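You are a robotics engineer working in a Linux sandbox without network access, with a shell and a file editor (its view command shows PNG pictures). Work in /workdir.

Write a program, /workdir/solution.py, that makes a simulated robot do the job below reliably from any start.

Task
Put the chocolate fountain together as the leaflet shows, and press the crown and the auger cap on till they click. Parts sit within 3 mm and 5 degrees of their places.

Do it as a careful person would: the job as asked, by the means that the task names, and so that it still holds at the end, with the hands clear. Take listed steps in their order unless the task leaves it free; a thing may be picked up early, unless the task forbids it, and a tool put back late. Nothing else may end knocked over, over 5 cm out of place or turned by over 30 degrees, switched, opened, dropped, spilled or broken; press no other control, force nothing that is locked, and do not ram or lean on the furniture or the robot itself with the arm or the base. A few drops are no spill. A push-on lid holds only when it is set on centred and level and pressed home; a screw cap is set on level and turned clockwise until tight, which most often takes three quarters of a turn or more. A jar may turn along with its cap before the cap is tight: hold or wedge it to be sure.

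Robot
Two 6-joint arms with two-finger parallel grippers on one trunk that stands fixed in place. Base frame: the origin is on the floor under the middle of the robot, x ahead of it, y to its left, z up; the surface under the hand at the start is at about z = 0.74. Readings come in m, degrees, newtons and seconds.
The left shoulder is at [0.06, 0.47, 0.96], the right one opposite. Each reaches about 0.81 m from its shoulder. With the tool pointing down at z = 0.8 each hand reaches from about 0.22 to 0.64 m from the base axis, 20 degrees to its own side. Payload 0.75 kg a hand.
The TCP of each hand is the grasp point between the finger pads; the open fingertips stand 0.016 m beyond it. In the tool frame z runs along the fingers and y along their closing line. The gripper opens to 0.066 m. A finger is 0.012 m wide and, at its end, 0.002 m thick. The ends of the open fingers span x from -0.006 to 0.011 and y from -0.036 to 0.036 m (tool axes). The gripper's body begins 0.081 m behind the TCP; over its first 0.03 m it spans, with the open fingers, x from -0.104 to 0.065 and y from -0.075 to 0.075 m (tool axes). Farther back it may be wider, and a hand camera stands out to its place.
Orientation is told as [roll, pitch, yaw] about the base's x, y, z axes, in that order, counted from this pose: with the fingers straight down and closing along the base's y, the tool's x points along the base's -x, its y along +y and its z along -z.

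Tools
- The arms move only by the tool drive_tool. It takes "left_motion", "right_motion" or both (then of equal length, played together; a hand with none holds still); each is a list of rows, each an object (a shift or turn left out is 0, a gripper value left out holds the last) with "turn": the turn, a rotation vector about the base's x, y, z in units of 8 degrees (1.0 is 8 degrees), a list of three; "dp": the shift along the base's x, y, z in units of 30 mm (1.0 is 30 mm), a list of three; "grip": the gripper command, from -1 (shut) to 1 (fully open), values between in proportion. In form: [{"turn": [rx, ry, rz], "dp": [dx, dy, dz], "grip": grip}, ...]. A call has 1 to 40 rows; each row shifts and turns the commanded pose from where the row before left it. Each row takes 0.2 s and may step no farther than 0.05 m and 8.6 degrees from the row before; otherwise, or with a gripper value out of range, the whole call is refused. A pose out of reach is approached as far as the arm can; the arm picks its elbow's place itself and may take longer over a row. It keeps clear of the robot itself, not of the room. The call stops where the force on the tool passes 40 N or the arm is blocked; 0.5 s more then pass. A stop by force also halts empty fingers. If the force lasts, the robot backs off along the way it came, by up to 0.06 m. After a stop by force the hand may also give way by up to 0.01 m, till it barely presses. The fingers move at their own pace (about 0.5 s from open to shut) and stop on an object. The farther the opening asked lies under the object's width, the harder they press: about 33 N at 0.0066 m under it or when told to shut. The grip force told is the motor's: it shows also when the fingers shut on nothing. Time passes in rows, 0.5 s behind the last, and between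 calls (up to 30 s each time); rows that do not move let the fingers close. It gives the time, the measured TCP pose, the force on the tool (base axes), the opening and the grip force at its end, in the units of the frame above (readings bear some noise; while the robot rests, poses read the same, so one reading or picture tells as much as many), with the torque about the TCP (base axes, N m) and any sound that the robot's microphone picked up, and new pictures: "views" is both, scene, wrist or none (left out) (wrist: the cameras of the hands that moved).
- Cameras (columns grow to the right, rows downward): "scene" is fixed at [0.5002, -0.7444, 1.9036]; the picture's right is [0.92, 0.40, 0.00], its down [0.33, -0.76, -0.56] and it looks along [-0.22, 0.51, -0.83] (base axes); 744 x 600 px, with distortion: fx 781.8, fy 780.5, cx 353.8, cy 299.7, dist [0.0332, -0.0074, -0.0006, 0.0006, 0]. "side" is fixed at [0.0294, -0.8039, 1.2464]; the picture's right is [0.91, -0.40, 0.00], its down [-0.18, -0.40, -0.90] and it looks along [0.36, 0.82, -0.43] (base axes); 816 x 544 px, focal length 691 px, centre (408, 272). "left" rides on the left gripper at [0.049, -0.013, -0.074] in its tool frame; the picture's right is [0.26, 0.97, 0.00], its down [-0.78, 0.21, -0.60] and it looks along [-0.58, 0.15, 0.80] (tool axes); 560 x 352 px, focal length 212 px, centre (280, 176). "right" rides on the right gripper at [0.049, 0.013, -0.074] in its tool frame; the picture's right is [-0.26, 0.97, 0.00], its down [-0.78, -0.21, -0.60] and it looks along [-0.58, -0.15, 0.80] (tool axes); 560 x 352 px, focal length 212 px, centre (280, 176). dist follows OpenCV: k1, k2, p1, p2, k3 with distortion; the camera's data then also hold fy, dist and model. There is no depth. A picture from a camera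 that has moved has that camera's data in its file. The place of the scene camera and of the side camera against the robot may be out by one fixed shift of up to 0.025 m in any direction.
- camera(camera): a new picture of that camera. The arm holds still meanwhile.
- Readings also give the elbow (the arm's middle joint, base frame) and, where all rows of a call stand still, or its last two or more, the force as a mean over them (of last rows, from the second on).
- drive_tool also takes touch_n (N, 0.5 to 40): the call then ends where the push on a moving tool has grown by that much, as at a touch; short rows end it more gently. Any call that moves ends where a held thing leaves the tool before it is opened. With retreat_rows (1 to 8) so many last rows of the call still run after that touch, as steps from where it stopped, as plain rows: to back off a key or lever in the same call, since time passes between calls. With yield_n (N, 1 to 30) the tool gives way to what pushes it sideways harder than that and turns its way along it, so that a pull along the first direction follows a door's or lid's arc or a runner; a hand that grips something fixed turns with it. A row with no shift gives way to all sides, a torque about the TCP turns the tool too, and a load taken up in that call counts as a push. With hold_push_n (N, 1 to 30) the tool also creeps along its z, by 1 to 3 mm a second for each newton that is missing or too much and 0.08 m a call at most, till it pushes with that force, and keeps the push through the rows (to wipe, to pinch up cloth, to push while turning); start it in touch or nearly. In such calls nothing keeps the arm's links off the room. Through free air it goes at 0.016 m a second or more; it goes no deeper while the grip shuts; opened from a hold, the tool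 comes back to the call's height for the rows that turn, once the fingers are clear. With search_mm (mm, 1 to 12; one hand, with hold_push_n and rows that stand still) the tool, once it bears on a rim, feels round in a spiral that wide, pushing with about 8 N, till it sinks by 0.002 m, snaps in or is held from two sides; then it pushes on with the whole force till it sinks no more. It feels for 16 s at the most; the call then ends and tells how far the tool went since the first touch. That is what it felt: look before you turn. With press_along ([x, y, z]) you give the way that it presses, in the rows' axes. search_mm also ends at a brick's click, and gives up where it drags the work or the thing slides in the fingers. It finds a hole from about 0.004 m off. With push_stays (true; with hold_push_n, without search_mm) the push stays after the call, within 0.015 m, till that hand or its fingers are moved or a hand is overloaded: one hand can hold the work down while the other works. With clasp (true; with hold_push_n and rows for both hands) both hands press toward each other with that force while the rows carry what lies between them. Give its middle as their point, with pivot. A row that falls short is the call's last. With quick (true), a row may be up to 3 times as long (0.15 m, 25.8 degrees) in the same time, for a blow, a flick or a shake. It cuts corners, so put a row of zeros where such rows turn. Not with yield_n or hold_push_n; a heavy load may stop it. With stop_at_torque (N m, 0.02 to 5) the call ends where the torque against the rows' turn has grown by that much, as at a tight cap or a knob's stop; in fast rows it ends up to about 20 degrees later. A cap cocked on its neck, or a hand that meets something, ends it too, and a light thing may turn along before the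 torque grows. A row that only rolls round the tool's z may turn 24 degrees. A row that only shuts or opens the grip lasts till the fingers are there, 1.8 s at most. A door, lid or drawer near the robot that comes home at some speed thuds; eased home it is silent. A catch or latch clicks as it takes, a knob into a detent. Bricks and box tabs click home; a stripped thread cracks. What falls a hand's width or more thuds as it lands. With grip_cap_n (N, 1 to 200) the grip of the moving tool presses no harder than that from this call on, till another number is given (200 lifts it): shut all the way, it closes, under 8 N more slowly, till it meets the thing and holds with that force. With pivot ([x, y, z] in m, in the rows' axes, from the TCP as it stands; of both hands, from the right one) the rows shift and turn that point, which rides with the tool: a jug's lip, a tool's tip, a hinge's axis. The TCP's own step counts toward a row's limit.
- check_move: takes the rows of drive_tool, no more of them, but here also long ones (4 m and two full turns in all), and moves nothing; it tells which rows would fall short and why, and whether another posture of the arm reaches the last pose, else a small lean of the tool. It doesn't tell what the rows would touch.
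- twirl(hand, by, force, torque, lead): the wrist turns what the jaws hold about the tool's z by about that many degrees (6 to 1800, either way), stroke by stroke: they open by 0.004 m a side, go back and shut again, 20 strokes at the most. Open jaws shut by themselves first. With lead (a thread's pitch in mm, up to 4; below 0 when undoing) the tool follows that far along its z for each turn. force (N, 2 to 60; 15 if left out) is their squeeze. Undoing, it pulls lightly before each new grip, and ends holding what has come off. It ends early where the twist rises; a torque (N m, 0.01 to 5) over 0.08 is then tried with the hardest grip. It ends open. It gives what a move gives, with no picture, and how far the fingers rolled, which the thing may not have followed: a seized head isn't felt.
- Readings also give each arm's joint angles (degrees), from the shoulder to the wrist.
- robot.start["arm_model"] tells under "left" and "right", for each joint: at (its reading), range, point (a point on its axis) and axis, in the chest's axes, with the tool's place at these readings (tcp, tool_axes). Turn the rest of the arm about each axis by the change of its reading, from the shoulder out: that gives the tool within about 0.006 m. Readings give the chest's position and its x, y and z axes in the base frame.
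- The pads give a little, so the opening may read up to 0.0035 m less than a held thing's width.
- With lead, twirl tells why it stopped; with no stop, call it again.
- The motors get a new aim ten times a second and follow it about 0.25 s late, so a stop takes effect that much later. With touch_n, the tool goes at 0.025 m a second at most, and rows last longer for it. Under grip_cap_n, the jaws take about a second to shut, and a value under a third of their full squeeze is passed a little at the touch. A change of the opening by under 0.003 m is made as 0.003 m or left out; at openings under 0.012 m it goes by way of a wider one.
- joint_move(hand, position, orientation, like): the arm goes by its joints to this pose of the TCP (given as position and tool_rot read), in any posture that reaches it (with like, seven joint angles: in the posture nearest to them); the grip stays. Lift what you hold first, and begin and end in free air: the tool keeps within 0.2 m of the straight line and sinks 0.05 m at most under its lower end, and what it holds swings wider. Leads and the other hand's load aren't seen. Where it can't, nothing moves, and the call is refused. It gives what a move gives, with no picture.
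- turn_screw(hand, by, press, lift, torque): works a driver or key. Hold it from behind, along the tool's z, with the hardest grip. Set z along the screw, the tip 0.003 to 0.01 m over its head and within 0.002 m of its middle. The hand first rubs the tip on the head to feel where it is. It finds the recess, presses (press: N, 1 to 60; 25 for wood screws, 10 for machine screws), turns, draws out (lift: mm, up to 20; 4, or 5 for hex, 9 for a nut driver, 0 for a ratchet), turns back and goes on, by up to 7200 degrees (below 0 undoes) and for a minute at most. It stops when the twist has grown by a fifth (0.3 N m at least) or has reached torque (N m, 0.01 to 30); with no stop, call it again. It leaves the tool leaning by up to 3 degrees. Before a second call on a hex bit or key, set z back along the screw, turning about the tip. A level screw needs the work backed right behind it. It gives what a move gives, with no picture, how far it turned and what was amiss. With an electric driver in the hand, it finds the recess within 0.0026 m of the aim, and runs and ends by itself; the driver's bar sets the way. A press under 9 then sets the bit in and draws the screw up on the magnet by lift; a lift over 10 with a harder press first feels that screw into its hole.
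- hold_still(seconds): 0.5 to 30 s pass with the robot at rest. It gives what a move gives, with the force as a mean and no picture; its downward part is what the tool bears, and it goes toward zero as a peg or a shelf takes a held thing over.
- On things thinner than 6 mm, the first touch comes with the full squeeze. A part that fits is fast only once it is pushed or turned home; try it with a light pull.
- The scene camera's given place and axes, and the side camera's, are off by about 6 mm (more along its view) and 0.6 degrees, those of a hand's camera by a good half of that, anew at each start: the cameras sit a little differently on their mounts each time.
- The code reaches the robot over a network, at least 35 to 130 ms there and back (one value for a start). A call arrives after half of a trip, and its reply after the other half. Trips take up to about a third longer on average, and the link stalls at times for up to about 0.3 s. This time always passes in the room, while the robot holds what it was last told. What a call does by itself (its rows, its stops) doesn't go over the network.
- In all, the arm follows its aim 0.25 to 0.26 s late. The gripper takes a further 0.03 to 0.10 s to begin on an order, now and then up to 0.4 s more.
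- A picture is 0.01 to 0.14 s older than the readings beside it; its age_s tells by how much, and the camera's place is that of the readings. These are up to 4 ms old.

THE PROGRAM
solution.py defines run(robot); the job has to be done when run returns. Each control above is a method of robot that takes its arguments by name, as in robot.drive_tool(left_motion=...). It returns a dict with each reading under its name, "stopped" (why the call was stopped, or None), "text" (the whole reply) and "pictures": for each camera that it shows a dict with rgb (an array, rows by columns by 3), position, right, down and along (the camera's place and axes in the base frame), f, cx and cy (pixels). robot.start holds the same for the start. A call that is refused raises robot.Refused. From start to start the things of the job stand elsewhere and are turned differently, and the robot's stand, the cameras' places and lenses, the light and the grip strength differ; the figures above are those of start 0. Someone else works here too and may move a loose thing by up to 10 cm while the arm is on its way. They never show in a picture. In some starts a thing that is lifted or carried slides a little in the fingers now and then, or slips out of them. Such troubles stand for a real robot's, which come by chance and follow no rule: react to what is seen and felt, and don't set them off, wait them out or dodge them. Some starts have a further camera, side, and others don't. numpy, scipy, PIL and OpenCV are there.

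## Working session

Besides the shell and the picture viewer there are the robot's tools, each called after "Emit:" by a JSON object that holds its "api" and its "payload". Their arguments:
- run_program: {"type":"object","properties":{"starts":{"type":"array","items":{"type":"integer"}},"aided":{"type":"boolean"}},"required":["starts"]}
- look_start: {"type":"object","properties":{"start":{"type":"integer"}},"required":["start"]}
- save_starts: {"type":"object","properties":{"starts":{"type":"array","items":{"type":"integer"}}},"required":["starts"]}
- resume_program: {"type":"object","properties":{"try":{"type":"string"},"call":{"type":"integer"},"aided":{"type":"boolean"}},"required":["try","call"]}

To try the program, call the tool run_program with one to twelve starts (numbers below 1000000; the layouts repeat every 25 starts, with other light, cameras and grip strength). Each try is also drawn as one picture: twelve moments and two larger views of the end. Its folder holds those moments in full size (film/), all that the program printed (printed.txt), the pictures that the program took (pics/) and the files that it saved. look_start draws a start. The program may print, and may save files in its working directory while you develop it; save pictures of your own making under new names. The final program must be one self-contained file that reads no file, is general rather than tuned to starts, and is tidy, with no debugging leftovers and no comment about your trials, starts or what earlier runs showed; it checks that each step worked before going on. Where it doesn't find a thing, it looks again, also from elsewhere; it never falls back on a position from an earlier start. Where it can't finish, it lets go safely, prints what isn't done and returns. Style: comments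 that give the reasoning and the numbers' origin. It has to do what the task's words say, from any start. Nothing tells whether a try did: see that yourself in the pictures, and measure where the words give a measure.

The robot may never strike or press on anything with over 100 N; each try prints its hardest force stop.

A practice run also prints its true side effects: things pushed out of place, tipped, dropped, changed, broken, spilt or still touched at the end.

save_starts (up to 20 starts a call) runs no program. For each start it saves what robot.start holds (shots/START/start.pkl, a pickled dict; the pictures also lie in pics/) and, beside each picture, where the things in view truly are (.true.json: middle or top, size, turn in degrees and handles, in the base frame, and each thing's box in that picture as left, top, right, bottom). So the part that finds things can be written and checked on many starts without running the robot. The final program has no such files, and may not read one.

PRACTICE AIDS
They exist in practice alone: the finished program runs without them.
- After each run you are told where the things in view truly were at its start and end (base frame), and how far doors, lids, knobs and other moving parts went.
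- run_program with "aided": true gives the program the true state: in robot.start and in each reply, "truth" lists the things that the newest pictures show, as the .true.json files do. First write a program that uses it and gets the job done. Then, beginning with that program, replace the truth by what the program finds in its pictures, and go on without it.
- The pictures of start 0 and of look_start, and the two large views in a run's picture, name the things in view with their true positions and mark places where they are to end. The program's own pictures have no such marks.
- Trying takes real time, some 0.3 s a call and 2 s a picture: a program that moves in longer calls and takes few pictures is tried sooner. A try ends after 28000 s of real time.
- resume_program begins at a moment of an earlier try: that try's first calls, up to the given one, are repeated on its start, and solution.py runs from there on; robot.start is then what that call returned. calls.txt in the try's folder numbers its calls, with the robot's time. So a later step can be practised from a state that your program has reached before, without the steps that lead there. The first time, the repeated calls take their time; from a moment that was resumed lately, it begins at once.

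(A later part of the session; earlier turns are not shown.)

```bash
cd /workdir; wc -l src/*.py; cat dev/build.sh; ls runs | tail -5; cat src/a_head.py src/b_fit.py
```

```text
   40 src/a_head.py
  388 src/b_fit.py
   50 src/c_model.py
  360 src/d_arm.py
  230 src/e_see.py
  161 src/f_room.py
  162 src/g_plan.py
  496 src/h_job.py
 1887 total
#!/bin/sh
# build.sh [experiment [run call]]: development build with a recorder
cd /workdir; cat src/[a-y]_*.py ${1:+dev/$1.py} dev/rec.py > solution.py
[ -n "$2" ] && echo "RESUME = ('$2', $3)" >> solution.py
python -m py_compile solution.py
029_start107
029_start108
029_start109
029_start110
029_start111
from collections import namedtuple
from contextlib import suppress
from itertools import product

import cv2
import numpy as np
from scipy.linalg import block_diag
from scipy.spatial import ConvexHull, cKDTree
from scipy.spatial.transform import Rotation

MM = 1e-3
DEG = np.pi / 180
UP = np.array([0.0, 0.0, 1.0])


def unit(v):
    return v / np.linalg.norm(v, axis=-1, keepdims=True)


def rot(vector):
    """Rotation matrix of a rotation vector."""
    return cv2.Rodrigues(np.asarray(vector, float))[0]


def rotvec(matrix):
    return Rotation.from_matrix(matrix).as_rotvec()


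def rot_x(a):
    return rot([a, 0, 0])


def rot_y(a):
    return rot([0, a, 0])


def rot_z(a):
    return rot([0, 0, a])


# ---------------------------------------------------------------------------
# Fitting shapes to pictures
# ---------------------------------------------------------------------------

class Frame:
    """A pose relative to a parent frame (or the world) that a fit may move.

    `spread` says how far: six standard deviations (shift, then turn, in the
    parent's axes) or their covariance.  Without it the frame stays as it is.
    """

    def __init__(self, R=None, t=(0, 0, 0), parent=None, spread=None, shape=None):
        self.R = np.eye(3) if R is None else np.array(R, float)
        self.t = np.array(t, float)
        self.parent, self.shape = parent, shape
        self.expect(spread)

    def expect(self, spread):
        """Take the present pose as the expected one."""
        self.R0, self.t0, self.cov = self.R.copy(), self.t.copy(), None
        if spread is not None:
            spread = np.asarray(spread, float)
            self.cov = np.diag(spread ** 2) if spread.ndim == 1 else spread

    def offset(self):
        return np.r_[self.t - self.t0, rotvec(self.R @ self.R0.T)]

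    def world(self):
        if self.parent is None:
            return self.R, self.t
        R, t = self.parent.world()
        return R @ self.R, R @ self.t + t

    def chain(self):
        return [self] + (self.parent.chain() if self.parent else [])


class Turned:
    """A solid of revolution about z.

    The profile lists (radius, height) in mm, up the outside and down the
    inside.  A third entry of 0 marks a corner that shows no line of its own.
    """

    SPIN = 1e-4   # how far a fit may turn it about its axis, which doesn't show

    def __init__(self, profile):
        self.rz = np.array([p[:2] for p in profile], float) * MM
        self.sharp = np.array([len(p) < 3 for p in profile])
        self.side = np.diff(self.rz, axis=0)
        self.normal = unit(np.c_[self.side[:, 1], -self.side[:, 0]])
        self.radius, self.height = self.rz.max(axis=0)
        self.middle, self.bound = self.height / 2 * UP, np.hypot(self.radius, self.height / 2)

    def edges(self, eye, step):
        """Points and tangents of the rims and outlines that face the eye, and their place on the profile."""
        rho, bearing = np.hypot(eye[0], eye[1]), np.arctan2(eye[1], eye[0])
        r, z = self.rz.T
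        last = len(self.side) - 1
        count = np.where(r > 0, np.clip(2 * np.pi * r / step, 12, 140), 0).astype(int)
        corner = np.repeat(np.arange(len(r)), count)
        phi = np.concatenate([np.arange(n) * 2 * np.pi / max(n, 1) for n in count])
        to_eye = np.c_[rho * np.cos(phi) - r[corner], eye[2] - z[corner]]
        before = (self.normal[np.clip(corner - 1, 0, last)] * to_eye).sum(1) > 0
        after = (self.normal[np.clip(corner, 0, last)] * to_eye).sum(1) > 0
        keep = (before != after) | (self.sharp[corner] & before)
        rims = keep.sum()
        where, phi = [corner[keep].astype(float)], [phi[keep]]
        for i, (n_r, n_z) in enumerate(self.normal):
            if n_r > 0.05:
                grazing = (r[i] - n_z / n_r * (eye[2] - z[i])) / max(rho, 1e-6)
                if abs(grazing) < 1:
                    n = int(np.clip(np.linalg.norm(self.side[i]) / step, 1, 40))
                    where.append(np.tile(i + (np.arange(n) + 0.5) / n, 2))
                    phi.append(np.repeat([np.arccos(grazing), -np.arccos(grazing)], n))
        where, phi = np.concatenate(where), np.concatenate(phi) + bearing
        index = np.arange(len(r))
        c, s, radius = np.cos(phi), np.sin(phi), np.interp(where, index, r)
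        points = np.c_[radius * c, radius * s, np.interp(where, index, z)]
        side = self.side[np.minimum(where.astype(int), last)]
        tangents = unit(np.c_[side[:, 0] * c, side[:, 0] * s, side[:, 1]])
        tangents[:rims] = np.c_[-s, c, 0 * c][:rims]
        return points, tangents, where

    def hides(self, eye, points, margin=1.5 * MM):
        """Whether the way from the eye to each point meets the surface."""
        ray = points - eye
        end = (1 - margin / np.linalg.norm(ray, axis=1))[:, None]
        n_r, n_z = self.normal.T
        k0 = (self.normal * self.rz[:-1]).sum(1) - n_z * eye[2]
        k1 = -n_z * ray[:, 2:]
        flat_a, flat_b = (ray[:, :2] ** 2).sum(1)[:, None], (ray[:, :2] @ eye[:2])[:, None]
        flat_c = eye[:2] @ eye[:2]
        a = n_r ** 2 * flat_a - k1 ** 2
        b = n_r ** 2 * flat_b - k0 * k1
        disc = b * b - a * (n_r ** 2 * flat_c - k0 ** 2)
        disc = np.where(abs(n_r) < 1e-9, 0, disc)
        root = np.sqrt(np.maximum(disc, 0))
        a = np.where(abs(a) < 1e-18, 1e-18, a)
        hit = np.zeros(len(points), bool)
        for s in ((-b - root) / a, (-b + root) / a):
            d_r = np.sqrt(np.maximum(flat_c + s * (2 * flat_b + s * flat_a), 0)) - self.rz[:-1, 0]
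            d_z = eye[2] + s * ray[:, 2:] - self.rz[:-1, 1]
            along = (d_r * self.side[:, 0] + d_z * self.side[:, 1]) / (self.side ** 2).sum(1)
            on_cone = abs(d_r * n_r + d_z * n_z) < 1e-5
            hit |= ((disc >= 0) & (s > 0) & (s < end) & (along >= 0) & (along <= 1) & on_cone).any(1)
        return hit


class Screw(Turned):
    """A turned core with a thin right-handed flight round it: its radius, first and last height, pitch (mm)."""

    SPIN, THICKNESS = 0.5, 1.6 * MM

    def __init__(self, profile, radius, low, high, pitch):
        super().__init__(profile)
        self.radius, self.low, self.high, self.pitch = np.multiply([radius, low, high, pitch], MM)

    def edges(self, eye, step):
        points, tangents, where = super().edges(eye, step)
        turns = (self.high - self.low) / self.pitch
        share = np.linspace(0, turns, int(turns * np.clip(2 * np.pi * self.radius / step, 10, 40)))
        c, s, z = np.cos(2 * np.pi * share), np.sin(2 * np.pi * share), self.low + self.pitch * share
        # Of the rim's two edges the one that stands out against what lies behind is taken.
        rim = np.c_[self.radius * c, self.radius * s, z]
        outward = np.sign(((eye - rim)[:, :2] * rim[:, :2]).sum(1))
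        rim[:, 2] -= outward * np.sign(eye[2] - z) * self.THICKNESS / 2
        along = unit(np.c_[-s, c, 0 * z + self.pitch / (2 * np.pi * self.radius)])
        return np.vstack([points, rim]), np.vstack([tangents, along]), np.r_[where, -1 - share]

    def hides(self, eye, points, margin=1.5 * MM):
        ray = points - eye
        a, b = (ray[:, :2] ** 2).sum(1) + 1e-12, ray[:, :2] @ eye[:2]
        root = np.sqrt(np.maximum(b * b - a * (eye[:2] @ eye[:2] - self.radius ** 2), 0))
        end = 1 - 2 * margin / np.linalg.norm(ray, axis=1)
        enter, leave = np.clip((-b - root) / a, 0, end), np.clip((-b + root) / a, 0, end)
        way = eye + np.linspace(enter, leave, 5)[..., None] * ray
        turn = np.unwrap(np.arctan2(way[..., 1], way[..., 0]), axis=0) / (2 * np.pi)
        layer = np.floor((way[..., 2] - self.low) / self.pitch - turn)
        within = (way[1:, :, 2] + way[:-1, :, 2] > 2 * self.low) & (way[1:, :, 2] + way[:-1, :, 2] < 2 * self.high)
        return super().hides(eye, points, margin) | ((layer[1:] != layer[:-1]) & within).any(0)


class Block:
    """A convex solid that hides what lies behind it, with some straight edges to fit."""

    def __init__(self, corners, lines=()):
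        self.corners = np.array(corners, float) * MM
        self.planes = ConvexHull(self.corners).equations
        self.middle = self.corners.mean(0)
        self.bound = np.linalg.norm(self.corners - self.middle, axis=1).max()
        self.lines = np.array(lines, float).reshape(-1, 2, 3) * MM

    def edges(self, eye, step):
        points, tangents, where = [np.zeros((0, 3))], [np.zeros((0, 3))], [np.zeros(0)]
        for i, (a, b) in enumerate(self.lines):
            share = np.linspace(0.12, 0.88, int(np.clip(np.linalg.norm(b - a) / step, 8, 30)))
            points.append(a + share[:, None] * (b - a))
            tangents.append(np.tile(unit(b - a), (len(share), 1)))
            where.append(i + share)
        return np.vstack(points), np.vstack(tangents), np.concatenate(where)

    def hides(self, eye, points, margin=0.5 * MM):
        """Whether the way from the eye to each point passes within the margin of the solid."""
        outside = self.planes[:, :3] @ eye + self.planes[:, 3] - margin
        rate = (points - eye) @ self.planes[:, :3].T
        cross = -outside / np.where(abs(rate) < 1e-12, 1e-12, rate)
        enter = np.where(rate < 0, cross, 0).max(1)
        leave = np.where(rate >= 0, cross, 1).min(1)
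        return np.maximum(enter, 0) < np.minimum(leave, 1)


class View:
    """A picture and the frame of its camera (x right, y down, z along the view)."""

    def __init__(self, picture, frame=None):
        self.rgb = np.asarray(picture["rgb"], np.float32) / 255
        self.focal = np.array([picture["f"], picture.get("fy", picture["f"])], float)
        self.centre = np.array([picture["cx"], picture["cy"]], float) - 0.5   # pixel centres are whole numbers
        self.dist = picture.get("dist")
        axes = np.array([picture[k] for k in ("right", "down", "along")], float).T
        self.frame = frame or Frame(Rotation.from_matrix(axes).as_matrix(), picture["position"])
        self.size = np.array(self.rgb.shape[1::-1])
        self.fingers, self.cache = [], {}

    def project(self, points):
        """Pixels of world points; what is behind the camera lands far outside."""
        R, t = self.frame.world()
        local = (points - t) @ R
        xy = local[..., :2] / np.maximum(local[..., 2:], 1e-3)
        if self.dist is not None:
            square = np.minimum((xy ** 2).sum(-1, keepdims=True), 1)
            xy = xy * (1 + square * (self.dist[0] + square * self.dist[1]))
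        return np.where(local[..., 2:] > 0.01, xy * self.focal + self.centre, -1e4)

    def inside(self, pixels, border=2):
        return ((pixels >= border) & (pixels <= self.size - 1 - border)).all(-1)

    def sample(self, pixels, image=None):
        """Colours (or the values of another image of this size) at an array of pixels."""
        image = self.rgb if image is None else image
        flat = np.asarray(pixels, np.float32).reshape(-1, 2)
        grid = np.resize(flat, (len(flat) // 1024 + 1, 1024, 2))
        values = cv2.remap(image, grid, None, cv2.INTER_LINEAR, borderMode=cv2.BORDER_REPLICATE)
        return values.reshape((-1,) + image.shape[2:])[:len(flat)].reshape(pixels.shape[:-1] + image.shape[2:])

    def gradients(self, blur):
        """Products of the colour gradients (xx, xy, yy), relative to the brightness."""
        if blur not in self.cache:
            smooth = cv2.GaussianBlur(self.rgb, (0, 0), blur)
            level = 0.25 + smooth.mean(2, keepdims=True)
            x, y = (cv2.Sobel(smooth, -1, i, 1 - i, scale=1 / 8) / level for i in (1, 0))
            self.cache[blur] = np.dstack([(x * x).mean(2), (x * y).mean(2), (y * y).mean(2)])
        return self.cache[blur]

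    def clear(self, points, bodies=()):
        """Which of these points neither the bodies nor the camera's own fingers hide."""
        eye = self.frame.world()[1]
        rays, seen = unit(points - eye), np.ones(len(points), bool)
        for body in self.fingers + list(bodies):
            R, t = body.world()
            middle = t + R @ body.shape.middle - eye
            near = seen & (middle @ middle - (rays @ middle) ** 2 < (body.shape.bound + MM) ** 2)
            if near.any():
                seen[near] = ~body.shape.hides(R.T @ (eye - t), (points[near] - t) @ R)
        return seen

    def outline(self, body, others, spacing=3.0):
        """The edge points of a body that this view shows: world points, pixels, pixel normals, places."""
        R, t = body.world()
        eye = self.frame.world()[1]
        step = spacing * np.linalg.norm(eye - t) / self.focal[0]
        points, tangents, where = body.shape.edges(R.T @ (eye - t), step)
        points, tangents = points @ R.T + t, tangents @ R.T
        keep = self.inside(self.project(points), 3)
        others = [other for other in others if other is not body or isinstance(body.shape, Turned)]
        keep[keep] = self.clear(points[keep], others)
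        points, pixels = points[keep], self.project(points[keep])
        along = unit(self.project(points + 1e-5 * tangents[keep]) - pixels + 1e-12)
        return points, pixels, np.c_[along[:, 1], -along[:, 0]], where[keep]

    def contrast(self, pixels, normals, reach):
        """How fast the colour changes across each edge, every half pixel from -reach to reach."""
        offsets = np.arange(-2 * reach - 5, 2 * reach + 6) / 2
        lines = pixels[:, None] + offsets[:, None] * normals[:, None]
        sideways = 1.2 * np.c_[-normals[:, 1], normals[:, 0]][:, None]
        colour = sum(self.sample(lines + k * sideways) for k in (-1, 0, 1)) / 3
        slope = (3 * (colour[:, 4:-2] - colour[:, 2:-4]) + 2.5 * (colour[:, 5:-1] - colour[:, 1:-5])
                 + (colour[:, 6:] - colour[:, :-6])) / 11
        # Relative to the brightness, so that edges in the shade count as much as those in the light.
        level = 0.25 + colour.mean(axis=(1, 2))[:, None]
        return offsets[3:-3], np.sqrt((slope ** 2).mean(2)) / level

    def nearest_edges(self, pixels, normals, reach):
        """For each point the offset of the likeliest picture edge, and how clear it is (0 to 1)."""
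        offsets, contrast = self.contrast(pixels, normals, int(np.ceil(reach)))
        before, middle, after = contrast[:, :-2], contrast[:, 1:-1], contrast[:, 2:]
        peak = (middle >= before) & (middle > after)
        merit = peak * np.sqrt(middle) * np.exp(-(offsets[1:-1] / reach) ** 2)
        best = np.arange(len(pixels)), merit.argmax(1)
        a, b, c = before[best], middle[best], after[best]
        offset = offsets[1:-1][best[1]] + 0.25 * (a - c) / np.minimum(a - 2 * b + c, -1e-9) * peak[best]
        # Grain and wood figure stay under 0.012; from 0.04 on an edge is beyond doubt.
        return offset, peak[best] * np.clip((b - 0.012) / 0.028, 0, 1)


def best_shift(views, body, others, shifts, blur=1.2):
    """The one of these world shifts that lays the body's edges best on the views' edges, and how well."""
    total, count = np.zeros(len(shifts)), 0
    for view in views:
        points, _, normals, _ = view.outline(body, [body] + list(others), spacing=4.0)
        if len(points):
            pixels = view.project(points + shifts[:, None])
            xx, xy, yy = np.moveaxis(view.sample(pixels, view.gradients(blur)), -1, 0)
            n_x, n_y = normals.T
            across = np.sqrt(np.maximum(xx * n_x ** 2 + 2 * xy * n_x * n_y + yy * n_y ** 2, 0))
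            along = np.sqrt(np.maximum(xx + yy - across ** 2, 0))
            clear = np.maximum(across - 1.5 * along, 0)   # an edge that runs another way doesn't count
            total += (view.inside(pixels) * clear / (clear + 0.04 / blur)).sum(1)
            count += len(points)
    best = total.argmax()
    return shifts[best], total[best] / max(count, 1)


def lattice(*axes):
    """All combinations of steps along some axes, each given as (direction, half width, step)."""
    shifts = np.zeros((1, 3))
    for direction, half, step in axes:
        n = int(round(half / step))
        shifts = (shifts[:, None] + np.outer(np.arange(-n, n + 1) * step, direction)).reshape(-1, 3)
    return shifts


def across(half, step):
    return lattice(([1, 0, 0], half, step), ([0, 1, 0], half, step))


class Fit:
    """Moves the free frames until the bodies' edges lie on the edges in the views.

    `reaches` are the search widths in pixels, from coarse to fine; `blocks`
    are further bodies that only hide things.  `tied` names frames that err
    together, with their joint covariance.  A body may look larger or smaller
    than its distance makes it by about the share `size_doubt`.
    """

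    PIXEL_NOISE = 1.0   # neighbouring points share their errors, so more than one point's own scatter

    def __init__(self, views, bodies, blocks=(), reaches=(6, 4, 3, 2, 1.5, 1.5), tied=((), np.eye(0)), size_doubt=0.03):
        self.views, self.bodies, self.blocks, self.size_doubt = views, list(bodies), list(blocks), size_doubt
        self.free, spreads = list(tied[0]), [tied[1]]
        for frame in [f for end in self.bodies + [v.frame for v in views] for f in end.chain()]:
            if frame.cov is not None and frame not in self.free:
                self.free.append(frame)
                spreads.append(frame.cov)
        self.prior = np.linalg.inv(block_diag(*spreads))
        self.farther = {}   # by view and body: the share by which the body looks farther off than it is
        for reach in reaches:
            self.match(reach)
            self.solve(reach)

    def match(self, reach):
        self.matches = []
        for view in self.views:
            for body in self.bodies:
                points, pixels, normals, where = view.outline(body, self.bodies + self.blocks)
                if len(points):
                    R, t = body.world()
                    ray = t + R @ body.shape.middle - view.frame.world()[1]
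                    pixels = view.project(points + self.farther.setdefault((view, body), 0.0) * ray)
                    offset, clear = view.nearest_edges(pixels, normals, reach)
                    self.matches.append(dict(view=view, body=body, points=points, pixels=pixels, normals=normals,
                                             where=where, ray=ray, offset=offset, clear=clear))

    def jacobian(self, match):
        """Pixels that each edge point moves along its normal per unit of each free pose value, and of depth."""
        view, points = match["view"], match["points"]
        R, t = view.frame.world()
        local, n = (points - t) @ R, match["normals"] * view.focal
        slope = np.c_[n, -(n * local[:, :2]).sum(1) / local[:, 2]] / local[:, 2:] @ R.T
        match["slope"] = slope
        J = np.zeros((len(points), 6 * len(self.free)))
        for i, frame in enumerate(self.free):
            sign = (frame in match["body"].chain()) - (frame in view.frame.chain())
            if sign:
                axes = frame.parent.world()[0] if frame.parent else np.eye(3)
                J[:, 6 * i:6 * i + 6] = sign * np.c_[slope @ axes, np.cross(points - frame.world()[1], slope) @ axes]
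        return J, slope @ match["ray"]

    def solve(self, reach):
        """One Gauss-Newton step in which far-off points count for less and less."""
        n, pairs = 6 * len(self.free), [(m["view"], m["body"]) for m in self.matches]
        prior = block_diag(self.prior, np.eye(len(pairs)) / self.size_doubt ** 2)
        pull = -prior @ np.concatenate([f.offset() for f in self.free] + [[self.farther[p] for p in pairs]])
        offset = np.concatenate([[]] + [m["offset"] for m in self.matches])
        clear = np.concatenate([[]] + [m["clear"] for m in self.matches])
        ends = np.cumsum([0] + [len(m["offset"]) for m in self.matches])
        J, step = np.zeros((len(offset), len(pull))), np.zeros(len(pull))
        for i, m in enumerate(self.matches):
            J[ends[i]:ends[i + 1], :n], J[ends[i]:ends[i + 1], n + i] = self.jacobian(m)
        for width in (0.7, 0.45, 0.3, 0.3):
            weight = clear / (1 + ((offset - J @ step) / (width * reach)) ** 2) ** 2 / self.PIXEL_NOISE ** 2
            normal = prior + J.T @ (weight[:, None] * J)
            step = np.linalg.solve(normal, pull + J.T @ (weight * offset))
        self.cov, rest = np.linalg.inv(normal)[:n, :n], offset - J @ step
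        for i, m in enumerate(self.matches):
            m["rest"] = rest[ends[i]:ends[i + 1]]
            self.farther[pairs[i]] += step[n + i]
        for i, frame in enumerate(self.free):
            frame.t = frame.t + step[6 * i:6 * i + 3]
            frame.R = rot(step[6 * i + 3:6 * i + 6]) @ frame.R

    def support(self, bodies=None, view=None):
        """How many edge points found their edge, and their share of those in view."""
        chosen = [m for m in self.matches if m["body"] in (bodies or self.bodies) and view in (None, m["view"])]
        found = sum((m["clear"] * np.exp(-(m["rest"] / 0.8) ** 2)).sum() for m in chosen)
        return found, found / max(1, sum(len(m["rest"]) for m in chosen))

    def merit(self):
        """For choosing among poses: edges in view that the pictures don't show count against one."""
        return self.support()[0] - 0.3 * sum(len(m["rest"]) for m in self.matches)

    def missed(self, bodies, view):
        """Whether a view that should show much of these bodies matches them no better than by chance."""
        found, share = self.support(bodies, view)
        return share < 0.25 and found > 150 * share
```

```bash
cd /workdir; cat src/c_model.py src/d_arm.py
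```

```text
# ---------------------------------------------------------------------------
# The hands and the parts (mm, measured from close pictures)
# ---------------------------------------------------------------------------

SIDE = {"left": -1, "right": 1}

# The finger on the tool's +y side, shut.  Its three straight outlines (the tip
# and the two flanks) tell where the hand's camera sits against the fingers.
FINGER_LINES = np.array([[[9.58, 0, 15.66], [0.54, -0.16, 15.41]],
                         [[-1.1, -0.1, 15.64], [-25.38, 6.61, -51.6]],
                         [[8.15, 2.18, 16.69], [17.81, 22.43, -30.63]]])
FINGER_BLADE = [[9.6, 0, 15.7], [-1.1, 0, 15.7], [8.6, 2.3, 16.3], [-1, 2.3, 16], [-28, 7.4, -59],
                [17.8, 22.5, -30.6], [18, 4.6, -30.6], [-21, 30, -55], [20, 7.4, -59], [20, 35, -59]]
FINGER_KNUCKLE = [[x, y, z] for y in (6, 36)
                  for x, z in ((18, -35), (27, -45), (28, -54), (21, -60), (21, -85), (-20, -85), (-20, -58))]
FINGER_BLOCKS = {s: (Block(np.multiply(FINGER_BLADE, [1, s, 1]), FINGER_LINES * [1, s, 1]),
                     Block(np.multiply(FINGER_KNUCKLE, [1, s, 1]))) for s in (-1, 1)}


def fingers(tool, opening):
    """The two blades and the two knuckles of a hand at this opening."""
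    return [Frame(t=[0, s * opening / 2, 0], parent=tool, shape=FINGER_BLOCKS[s][i]) for i in (0, 1) for s in (-1, 1)]


def tier(bore, *dome):
    """A steel dome with a collar, from its bore and the dome's outline from the rim up."""
    return Turned([(bore, 0, 0), (dome[0], 0), *[(*corner, 0) for corner in dome[1:]],
                   (22.9, 16.1), (22.9, 30), (bore, 30), (bore, 0, 0)])


# Black parts look about 0.2 mm smaller all round than they are.
SHAPES = {
    "base": Turned([(0, 8), (63.2, 8), (61.5, 58, 0), (57, 69.3, 0), (71.6, 69.3), (77.4, 83.4, 0), (81, 90),
                    (75.9, 90), (70, 72.2), (68, 66.1, 0), (14.5, 66.1), (14.5, 76), (12.5, 78), (3.9, 78),
                    (3.9, 101, 0), (2.9, 102, 0), (0, 102)]),
    "bearing": Turned([(4.6, 0), (13.45, 0), (13.45, 8), (4.6, 8), (4.6, 0)]),
    "auger": Screw([(0, 0), (13.5, 0), (13.5, 18.5), (6.35, 18.5, 0), (6.35, 142.5), (2.9, 142.5, 0), (2.9, 178, 0),
                    (0, 178)], radius=13.25, low=18.15, high=134, pitch=16.94),
    "tower": Turned([(15, 0, 0), (21.9, 0), (21.9, 39.5), (18.1, 39.5), (18.1, 165.5, 0), (15.9, 168, 0), (15, 168),
                     (15, 0, 0)]),
    "large tier": tier(18.4, 56, (54.4, 5.6), (47.4, 11.3), (35.3, 15.2)),
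    "medium tier": tier(18.5, 46, (44.5, 6.4), (39.7, 11.5), (31.7, 15.6)),
    "small tier": tier(18.6, 36, (35.2, 6.2), (32.2, 11.8), (28, 15.6)),
    "spacer": Turned([(18.6, 0.6), (23, 0.6), (23, 12), (18.6, 12), (18.6, 0.6)]),
    "crown": Turned([(0, 0), (22.55, 0), (22.55, 13.2, 0), (26.95, 22), (25.4, 22, 0), (21.15, 14.1), (3.75, 14.1),
                     (3.75, 11, 0)]),
    "cap": Turned([(0, 0.2), (8.8, 0.2), (8.8, 15.2, 0), (5.85, 19.8), (0, 19.8)]),
}


# ---------------------------------------------------------------------------
# The arms
# ---------------------------------------------------------------------------

# Lengths and joint ranges as in robot.start["arm_model"]; the ranges less a margin.
SHOULDER = np.array([0.06, 0.47, 0.96])
UPPER_ARM, FOREARM, HAND = np.array([0.06, 0.0, 0.30]), 0.30, 0.1998
LOWEST = np.radians([-170, -98, 6, -170, -100, -170])
HIGHEST = np.radians([170, 66, 174, 170, 121, 170])
FINGERS_DOWN = np.diag([-1.0, 1.0, -1.0])
WIDEST = 0.066
TCP = np.zeros(3)
PAD = np.array([4.3, 0, 11]) * MM   # the middle of the fingers' ends, which can close 5 mm over the table
TIP = np.array([9, 0, 16]) * MM     # their lowest corner when the hand is tilted
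FLANK = np.array([11.5, 0, 5]) * MM   # on their underside, which is level at a tilt of 80 degrees
LEVEL = np.zeros(3)                 # the attitude with the fingers straight down


class Trouble(Exception):
    """A step has not worked; the message says what was seen or felt."""


class Refusal(Trouble):
    """The robot has refused a call, and nothing has moved."""


def forward(shoulder, q):
    """Axes and place of the tool at these joint angles, and its Jacobian."""
    upper = rot_z(q[0]) @ rot_y(q[1])
    fore = upper @ rot_y(q[2] - np.pi / 2)
    wrist_axes = fore @ rot_x(q[3]) @ rot_y(q[4])
    elbow = shoulder + upper @ UPPER_ARM
    wrist = elbow + fore[:, 0] * FOREARM
    tcp = wrist + wrist_axes[:, 0] * HAND
    axes = np.array([UP, upper[:, 1], upper[:, 1], fore[:, 0], wrist_axes[:, 1], wrist_axes[:, 0]])
    levers = tcp - np.array([shoulder, shoulder, elbow, wrist, wrist, wrist])
    return wrist_axes @ rot_x(q[5]) @ rot_y(np.pi / 2), tcp, np.vstack([np.cross(axes, levers).T, axes.T])


def backward(shoulder, target, attitude, point=TCP):
    """Joint angles that bring a point of the tool to the target, and whether they are well within reach.

    The attitude is (tilt, roll, yaw): the fingers point `tilt` above straight
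    down and `yaw` to the left of straight away from the shoulder.  Without
    yaw the forearm stays unrolled, so the wrist can straighten without a flip.
    """
    tilt, roll, yaw = attitude
    axes = rot_y(-tilt) @ FINGERS_DOWN @ rot_z(roll)
    x, y, _ = target - shoulder
    aside = (axes @ point)[1] / np.hypot(x, y)
    axes = rot_z(np.arctan2(y, x) - np.arcsin(np.clip(aside, -1, 1)) + yaw) @ axes
    x, y, up = target - axes @ (point + HAND * UP) - shoulder
    out, a, b = np.hypot(x, y), np.linalg.norm(UPPER_ARM), FOREARM
    span = np.clip(np.hypot(out, up), 0.05, a + b - 2 * MM)
    upper = np.arctan2(up, out) + np.arccos((a * a + span * span - b * b) / (2 * a * span))
    fore = np.arctan2(up, out) - np.arccos((b * b + span * span - a * a) / (2 * b * span))
    lean = np.pi / 2 - upper - np.arctan2(UPPER_ARM[0], UPPER_ARM[2])
    q = np.array([np.arctan2(y, x), lean, np.pi / 2 - fore - lean, 0, np.pi / 2 + fore - tilt, roll])
    if yaw:
        W = rot_y(fore) @ rot_z(-q[0]) @ axes @ rot_y(-np.pi / 2)
        q[3:] = np.arctan2(W[1, 0], -W[2, 0]), np.arccos(W[0, 0]), np.arctan2(W[0, 1], W[0, 2])
    in_front = (target - shoulder)[:2] @ [x, y] > 0 and out > 0.13
    return q, bool(in_front and span < a + b - 12 * MM and (q > LOWEST).all() and (q < HIGHEST).all())


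def straight(path, within=7 * DEG):
    """Whether the wrist is nearly straight somewhere on a path of joint angles.

    There the least turn of the tool takes a wide roll of the forearm, and rows of poses can't be followed.
    """
    bends = np.array(path)[:, 4]
    return bends.min() < within and bends.max() > -within


def upright(axis):
    """The attitude at which this direction of the tool points up."""
    # With the fingers nearly straight down, rolling hardly moves the direction.
    roll = np.arctan2(axis[1], -axis[0]) if axis[0] < -0.15 else 0.0
    turned = rot_z(roll) @ axis
    return np.arctan2(-turned[0], -turned[2]), roll, 0.0


class Lag:
    """How far each joint comes to rest from its aim: it sags, and friction holds it back.

    Both grow with the weight that the joint bears.  The first guess (degrees)
    is a mean of step responses; a Kalman filter follows the arm at hand.
    """

    SCATTER = np.radians([0.06, 0.1, 0.1, 0.2, 0.2, 0.2])   # of where one and the same move ends

    def __init__(self):
        self.terms = np.radians([[0, 0, 0.13, 0], [0.1, 1.22, 0.27, 0.6], [0.03, 0.33, 0.4, 0],
                                 [0, 0, 0.15, 0], [0.12, 0.3, 0.23, 0], [0, 0, 0.1, 0]])
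        self.cov = np.tile(np.eye(4) * (0.08 * DEG) ** 2, (6, 1, 1))

    @staticmethod
    def factors(q, way):
        upper, fore, hand = np.sin(q[1] + 0.2), np.sin(q[1] + q[2]), np.sin(q[1] + q[2] + q[4])
        load = np.array([0, 0.8 * upper + 0.45 * fore + 0.1 * hand, fore + 0.25 * hand, 0, hand, 0])
        return np.c_[np.ones(6), load, -way, -way * abs(load)]

    def expected(self, q, way):
        return (self.factors(q, way) * self.terms).sum(1)

    def learn(self, q, way, lag, joints, travel):
        """Take in the lag of some joints; the farther the arm has come, the less its past counts."""
        factors, miss = self.factors(q, way), np.clip(lag - self.expected(q, way), -0.8 * DEG, 0.8 * DEG)
        wander = self.SCATTER * (0.45 + min(1, travel / (20 * DEG)))
        for j in range(6):
            self.cov[j] += np.diag(np.r_[wander[j], [0.01 * DEG] * 3] ** 2)
            if joints[j]:
                gain = self.cov[j] @ factors[j] / (factors[j] @ self.cov[j] @ factors[j] + self.SCATTER[j] ** 2)
                self.terms[j] += gain * miss[j]
                self.cov[j] -= np.outer(gain, factors[j] @ self.cov[j])


class Rig:
    """The robot, its newest readings, and whether it has heard a click."""

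    # `doubt` is the covariance of both arms' joint offsets and of the base's place.
    # The wrists' offsets make up most of the 2 to 6 degrees that the hands are out.
    FIRST_DOUBT = np.diag(np.r_[np.radians([0.6, 0.6, 0.6, 1.5, 1.5, 2.5] * 2), 10 * MM, 10 * MM, MM] ** 2)

    def __init__(self, robot):
        self.robot, self.reading, self.clicked = robot, dict(robot.start), False
        self.arms = [Arm(self, name) for name in SIDE]
        self.doubt = self.FIRST_DOUBT.copy()

    def call(self, tool, **arguments):
        try:
            reply = getattr(self.robot, tool)(**arguments)
        except self.robot.Refused as refusal:
            raise Refusal(f"the robot refused a call ({refusal})") from None
        self.reading.update(reply)
        self.clicked |= any(word in str(reply.get("heard")) for word in ("snap", "click"))
        return reply


class Arm:
    """One arm.  All its poses and joint angles are true ones: the readings plus the calibrated offsets."""

    # A fine move begins this far from its end, 12 mm above it, so that friction holds
    # every joint back from the same side each time.
    RUN_UP = np.radians([0.4, -0.8, -0.6, -0.8, 0.7, 0])
    # Turning back by less than a third of a joint's friction isn't worth the jolt.
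    LEAST_REVERSAL = np.radians([0.05, 0.28, 0.13, 0.05, 0.08, 0.05])
    SOFTNESS = np.radians([0.3, 0.3, 0.17, 0.5, 0.52, 0.5])   # per N m, from pressing on the table

    def __init__(self, rig, name):
        self.rig, self.name, side = rig, name, SIDE[name]
        self.shoulder = SHOULDER * [1, -side, 1]
        self.mirror = np.array([side, 1, 1, side, 1, side])
        self.offset = self.survey_offset = np.zeros(6)
        self.lag, self.way = Lag(), np.zeros(6)   # way: the sense in which each joint last turned
        self.run = np.zeros(6)                    # and how far it has turned in that sense
        self.goal = self.joints()                 # where the last move was meant to end
        self.aim = self.joints()                  # the commanded joint angles, as the robot counts them
        self.attitude, self.seen_at = LEVEL, self.joints()
        self.mount = self.find_mount()

    def find_mount(self):
        """Where the camera sits on the hand: the fingers' outlines in the first picture tell."""
        side = SIDE[self.name]
        along, right = unit(np.array([-0.577, -side * 0.153, 0.802])), np.array([-side * 0.256, 0.967, 0])
        right = unit(right - along * (right @ along))
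        mount = Frame(np.c_[right, np.cross(along, right), along], [0.0485, side * 0.013, -0.0743],
                      spread=[3.5 * MM] * 3 + [0.25 * DEG] * 3)
        view = View(self.rig.reading["pictures"][self.name], mount)
        lines = FINGER_LINES + [0, self.opening() / 2 / MM, 0]
        tips = Frame(shape=Block(FINGER_BLADE, np.vstack([lines, lines * [1, -1, 1]])))
        tried = []
        for back in np.arange(-15, 16, 3) * MM:   # the mount is off by about 3.5 mm each way, at times by far more
            mount.R, mount.t = mount.R0, mount.t0 + back * UP
            mount.t = mount.t - best_shift([view], tips, [], across(15 * MM, MM), blur=2.0)[0]
            tried.append((Fit([view], [tips]).support()[0], mount.R, mount.t))
        return max(tried, key=lambda t: t[0])[1:]

    def around(self, bearing, away, z):
        """The place this far from the shoulder, so many degrees from straight ahead towards the other arm."""
        bearing *= DEG * SIDE[self.name]
        return np.r_[self.shoulder[:2] + away * np.array([np.cos(bearing), np.sin(bearing)]), z]

    def opening(self):
        return self.rig.reading[self.name + "_grip_width"]

    def joints(self):
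        """The joint angles; the position reading is finer than theirs and sharpens them."""
        q = np.radians(np.delete(self.rig.reading[self.name + "_joint angles"], 2)) * self.mirror
        _, tcp, J = forward(self.shoulder, q)
        return q + np.linalg.pinv(J[:3]) @ (self.rig.reading[self.name + "_position"] - tcp) + self.offset

    def pose(self):
        return forward(self.shoulder, self.joints())[:2]

    def where(self, point=TCP):
        R, t = self.pose()
        return t + R @ point

    def meant(self, point=TCP):
        """Where the last move was meant to leave a point of the tool, and in what attitude."""
        R, t, _ = forward(self.shoulder, self.goal)
        return t + R @ point, self.attitude

    def order(self, tool, **arguments):
        """Make a call that moves this arm; if it ends early, go on from where the arm is."""
        reply = self.rig.call(tool, **arguments)
        why = reply.get("stopped") or ("out of reach" in reply["text"] and "out of reach")
        if why:
            self.goal, self.way = self.joints(), np.zeros(6)
            self.aim = self.goal - self.offset
            raise Trouble(f"the {self.name} arm was stopped ({why})")

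    def jump(self, aim):
        """Aim at these joint angles by a move of the joints; after this the robot's aim is known exactly."""
        R, t, _ = forward(self.shoulder, aim)
        self.order("joint_move", hand=self.name, position=t.tolist(),
                   orientation=Rotation.from_matrix(R @ FINGERS_DOWN).as_euler("xyz", degrees=True).tolist(),
                   like=np.insert(np.degrees(aim * self.mirror), 2, 0).tolist())
        self.aim = aim

    def swing(self, place, attitude):
        """Go by the joints through free air, from whatever posture the arm is in."""
        start, end = self.joints(), backward(self.shoulder, place, attitude)[0]
        for self.goal in np.linspace(start, end, 2 + int(abs(end - start).max() / (40 * DEG)))[1:]:
            self.jump(self.goal - self.offset)
        self.attitude, self.way = attitude, np.zeros(6)

    def send(self, rows):
        for first in range(0, len(rows), 40):
            self.order("drive_tool", **{self.name + "_motion": rows[first:first + 40]})

    def drive(self, aims, opening=None):
        """Take the aim through these joint angles."""
        rows = [] if opening is None else [{"grip": float(np.clip(2 * opening / WIDEST - 1, -1, 1))}]
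        for aim in aims:
            if straight([self.aim, aim]):
                self.send(rows)
                rows = []
                with suppress(Refusal):   # close to the work the robot may take rows only
                    self.jump(aim)
                    continue
            (R, t, _), (next_R, next_t, _) = forward(self.shoulder, self.aim), forward(self.shoulder, aim)
            shift, turn = (next_t - t) / 0.03, rotvec(next_R @ R.T) / (8 * DEG)
            parts = 1 + int(max(np.linalg.norm(shift) / 1.4, np.linalg.norm(turn)))   # within a row's limits
            rows += [{"dp": (shift / parts).tolist(), "turn": (turn / parts).tolist()} for _ in range(parts)]
            self.aim = aim
        self.send(rows)

    def follow(self, path, opening=None, free=True):
        """Take the joints along a path, aiming ahead of it by what they are going to lag.

        `free` says that the path ends in free air, so that its end shows the lag.
        """
        start, aim, aims = self.goal, self.aim, []
        for q in path:
            change, way = abs(q - self.goal), np.sign(q - self.goal)
            moves = change > np.where(way == self.way, 0.02 * DEG, self.LEAST_REVERSAL)
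            self.run = np.where(moves, np.where(way == self.way, self.run, 0) + change, self.run)
            self.way, self.goal = np.where(moves, way, self.way), np.where(moves, q, self.goal)
            aim = np.where(moves, q - self.offset - self.lag.expected(q, self.way), aim)
            aims.append(aim)
        self.drive(aims, opening)
        if np.linalg.norm(self.where() - self.meant()[0]) > 0.04:
            self.goal = self.joints()
            raise Trouble(f"the {self.name} arm didn't get to where it was sent")
        if free and abs(self.joints() - self.goal).max() > 7 * DEG:   # the robot has chosen another posture
            self.jump(self.aim)
        elif free:
            self.learn(abs(self.goal - start).max())

    def learn(self, travel=0.0):
        """Note how far those joints lag that have just made a steady move."""
        self.lag.learn(self.goal, self.way, self.joints() - self.offset - self.aim, self.run > 0.35 * DEG, travel)
        self.run = np.zeros(6)

    def line(self, start, end, point=TCP, step=0.025):
        """Joint angles from one (place, attitude) round the shoulder to another, and whether the arm can follow."""
        ends = []
        for place, attitude in (start, end):
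            x, y, _ = place - self.shoulder
            ends.append(np.r_[np.arctan2(y, x), np.hypot(x, y), place[2], attitude])
        change = ends[1] - ends[0]
        length = np.linalg.norm(change[:3] * [max(ends[0][1], ends[1][1]), 1, 1])
        turn = np.hypot(change[3], abs(change[[0, 4, 5]]).sum())
        path, good = [], True
        for share in np.linspace(0, 1, 2 + int(max(length / step, turn / (4.5 * DEG)))):
            bearing, away, z, *attitude = ends[0] + share * change
            place = np.r_[self.shoulder[:2] + away * np.array([np.cos(bearing), np.sin(bearing)]), z]
            q, within = backward(self.shoulder, place, attitude, point)
            good = good and within and (not path or abs(q - path[-1]).max() < 14 * DEG)
            path.append(q)
        return path[1:], good

    def move(self, target, attitude=None, point=TCP, step=0.025, **options):
        """Take a point of the tool to the target, by `step` in each fifth of a second."""
        start = self.meant(point)
        self.attitude = self.attitude if attitude is None else attitude
        self.follow(self.line(start, (target, self.attitude), point, step)[0], **options)

    def shift(self, by):
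        """Move the tool in a straight line without turning it, as far as the arm reaches."""
        q, path = self.goal, []
        R, t, _ = forward(self.shoulder, q)
        for share in np.linspace(0, 1, 2 + int(np.linalg.norm(by) / 0.012))[1:]:
            for _ in range(4):
                now_R, now_t, J = forward(self.shoulder, q)
                miss = np.r_[t + share * by - now_t, rotvec(R @ now_R.T)]
                q = np.clip(q + J.T @ np.linalg.solve(J @ J.T + 0.04 ** 2 * np.eye(6), miss), LOWEST, HIGHEST)
            path.append(q)
        self.follow(path)

    def settle(self, target, attitude, point, aside, above=2 * MM, back=None):
        """Come down onto the target, again and again till the readings put the point this near to it.

        Where there is no room for the usual run-up, it begins straight `back` from the target.
        """
        path = self.line(self.meant(point), (target, attitude), point, 0.012)[0]
        self.attitude, end = attitude, path[-1]
        run_up = self.RUN_UP if back is None else backward(self.shoulder, target + back, attitude, point)[0] - end
        for _ in range(5):
            landing = [end + share * run_up for share in (1, 0.7, 0.45, 0.2, 0)]
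            self.follow([q + run_up for q in path] + landing)
            path, miss = [end], target - self.where(point)
            if np.hypot(miss[0], miss[1]) < aside and abs(miss[2]) < above:
                break

    def push(self, point, most):
        """Press straight down with a point of the tool that is in touch, ever harder till a click; then ease off.

        Each joint is aimed past its angle by what it yields under its share of
        the force.  Were they just aimed lower, the hand would shove sideways
        and tip the work.  The shoulder leads; the others are held where they are.
        """
        touch, rest = self.joints(), self.aim
        R, _, J = forward(self.shoulder, touch)
        yields = -self.SOFTNESS * (J[2] + np.cross(J[3:].T, R @ point)[:, 2])
        correction = np.zeros(6)
        with suppress(Trouble):   # at 40 N the robot stops and eases off by itself
            for force in np.arange(3, most + 1, 3):
                self.drive([rest + force * yields + correction])
                if self.rig.clicked:
                    break
                # Near a straight wrist the forearm's roll wanders without moving the point, and is left alone.
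                correction -= 0.7 * (self.joints() - touch) * [1, 0, 1, np.sin(touch[4]) ** 2, 1, 0]
            self.drive(np.linspace(self.aim, rest, 5)[1:])

    def grip(self, opening):
        self.drive([self.aim] * 2, opening)

    def look(self):
        """A picture from the hand."""
        picture = self.rig.call("camera", camera=self.name)["pictures"][self.name]
        tool = Frame(*self.pose())
        view = View(picture, Frame(*self.mount, parent=tool))
        view.arm, view.tool, view.fingers = self, tool, fingers(tool, self.opening())
        view.read = self.joints() - self.offset
        return view
```

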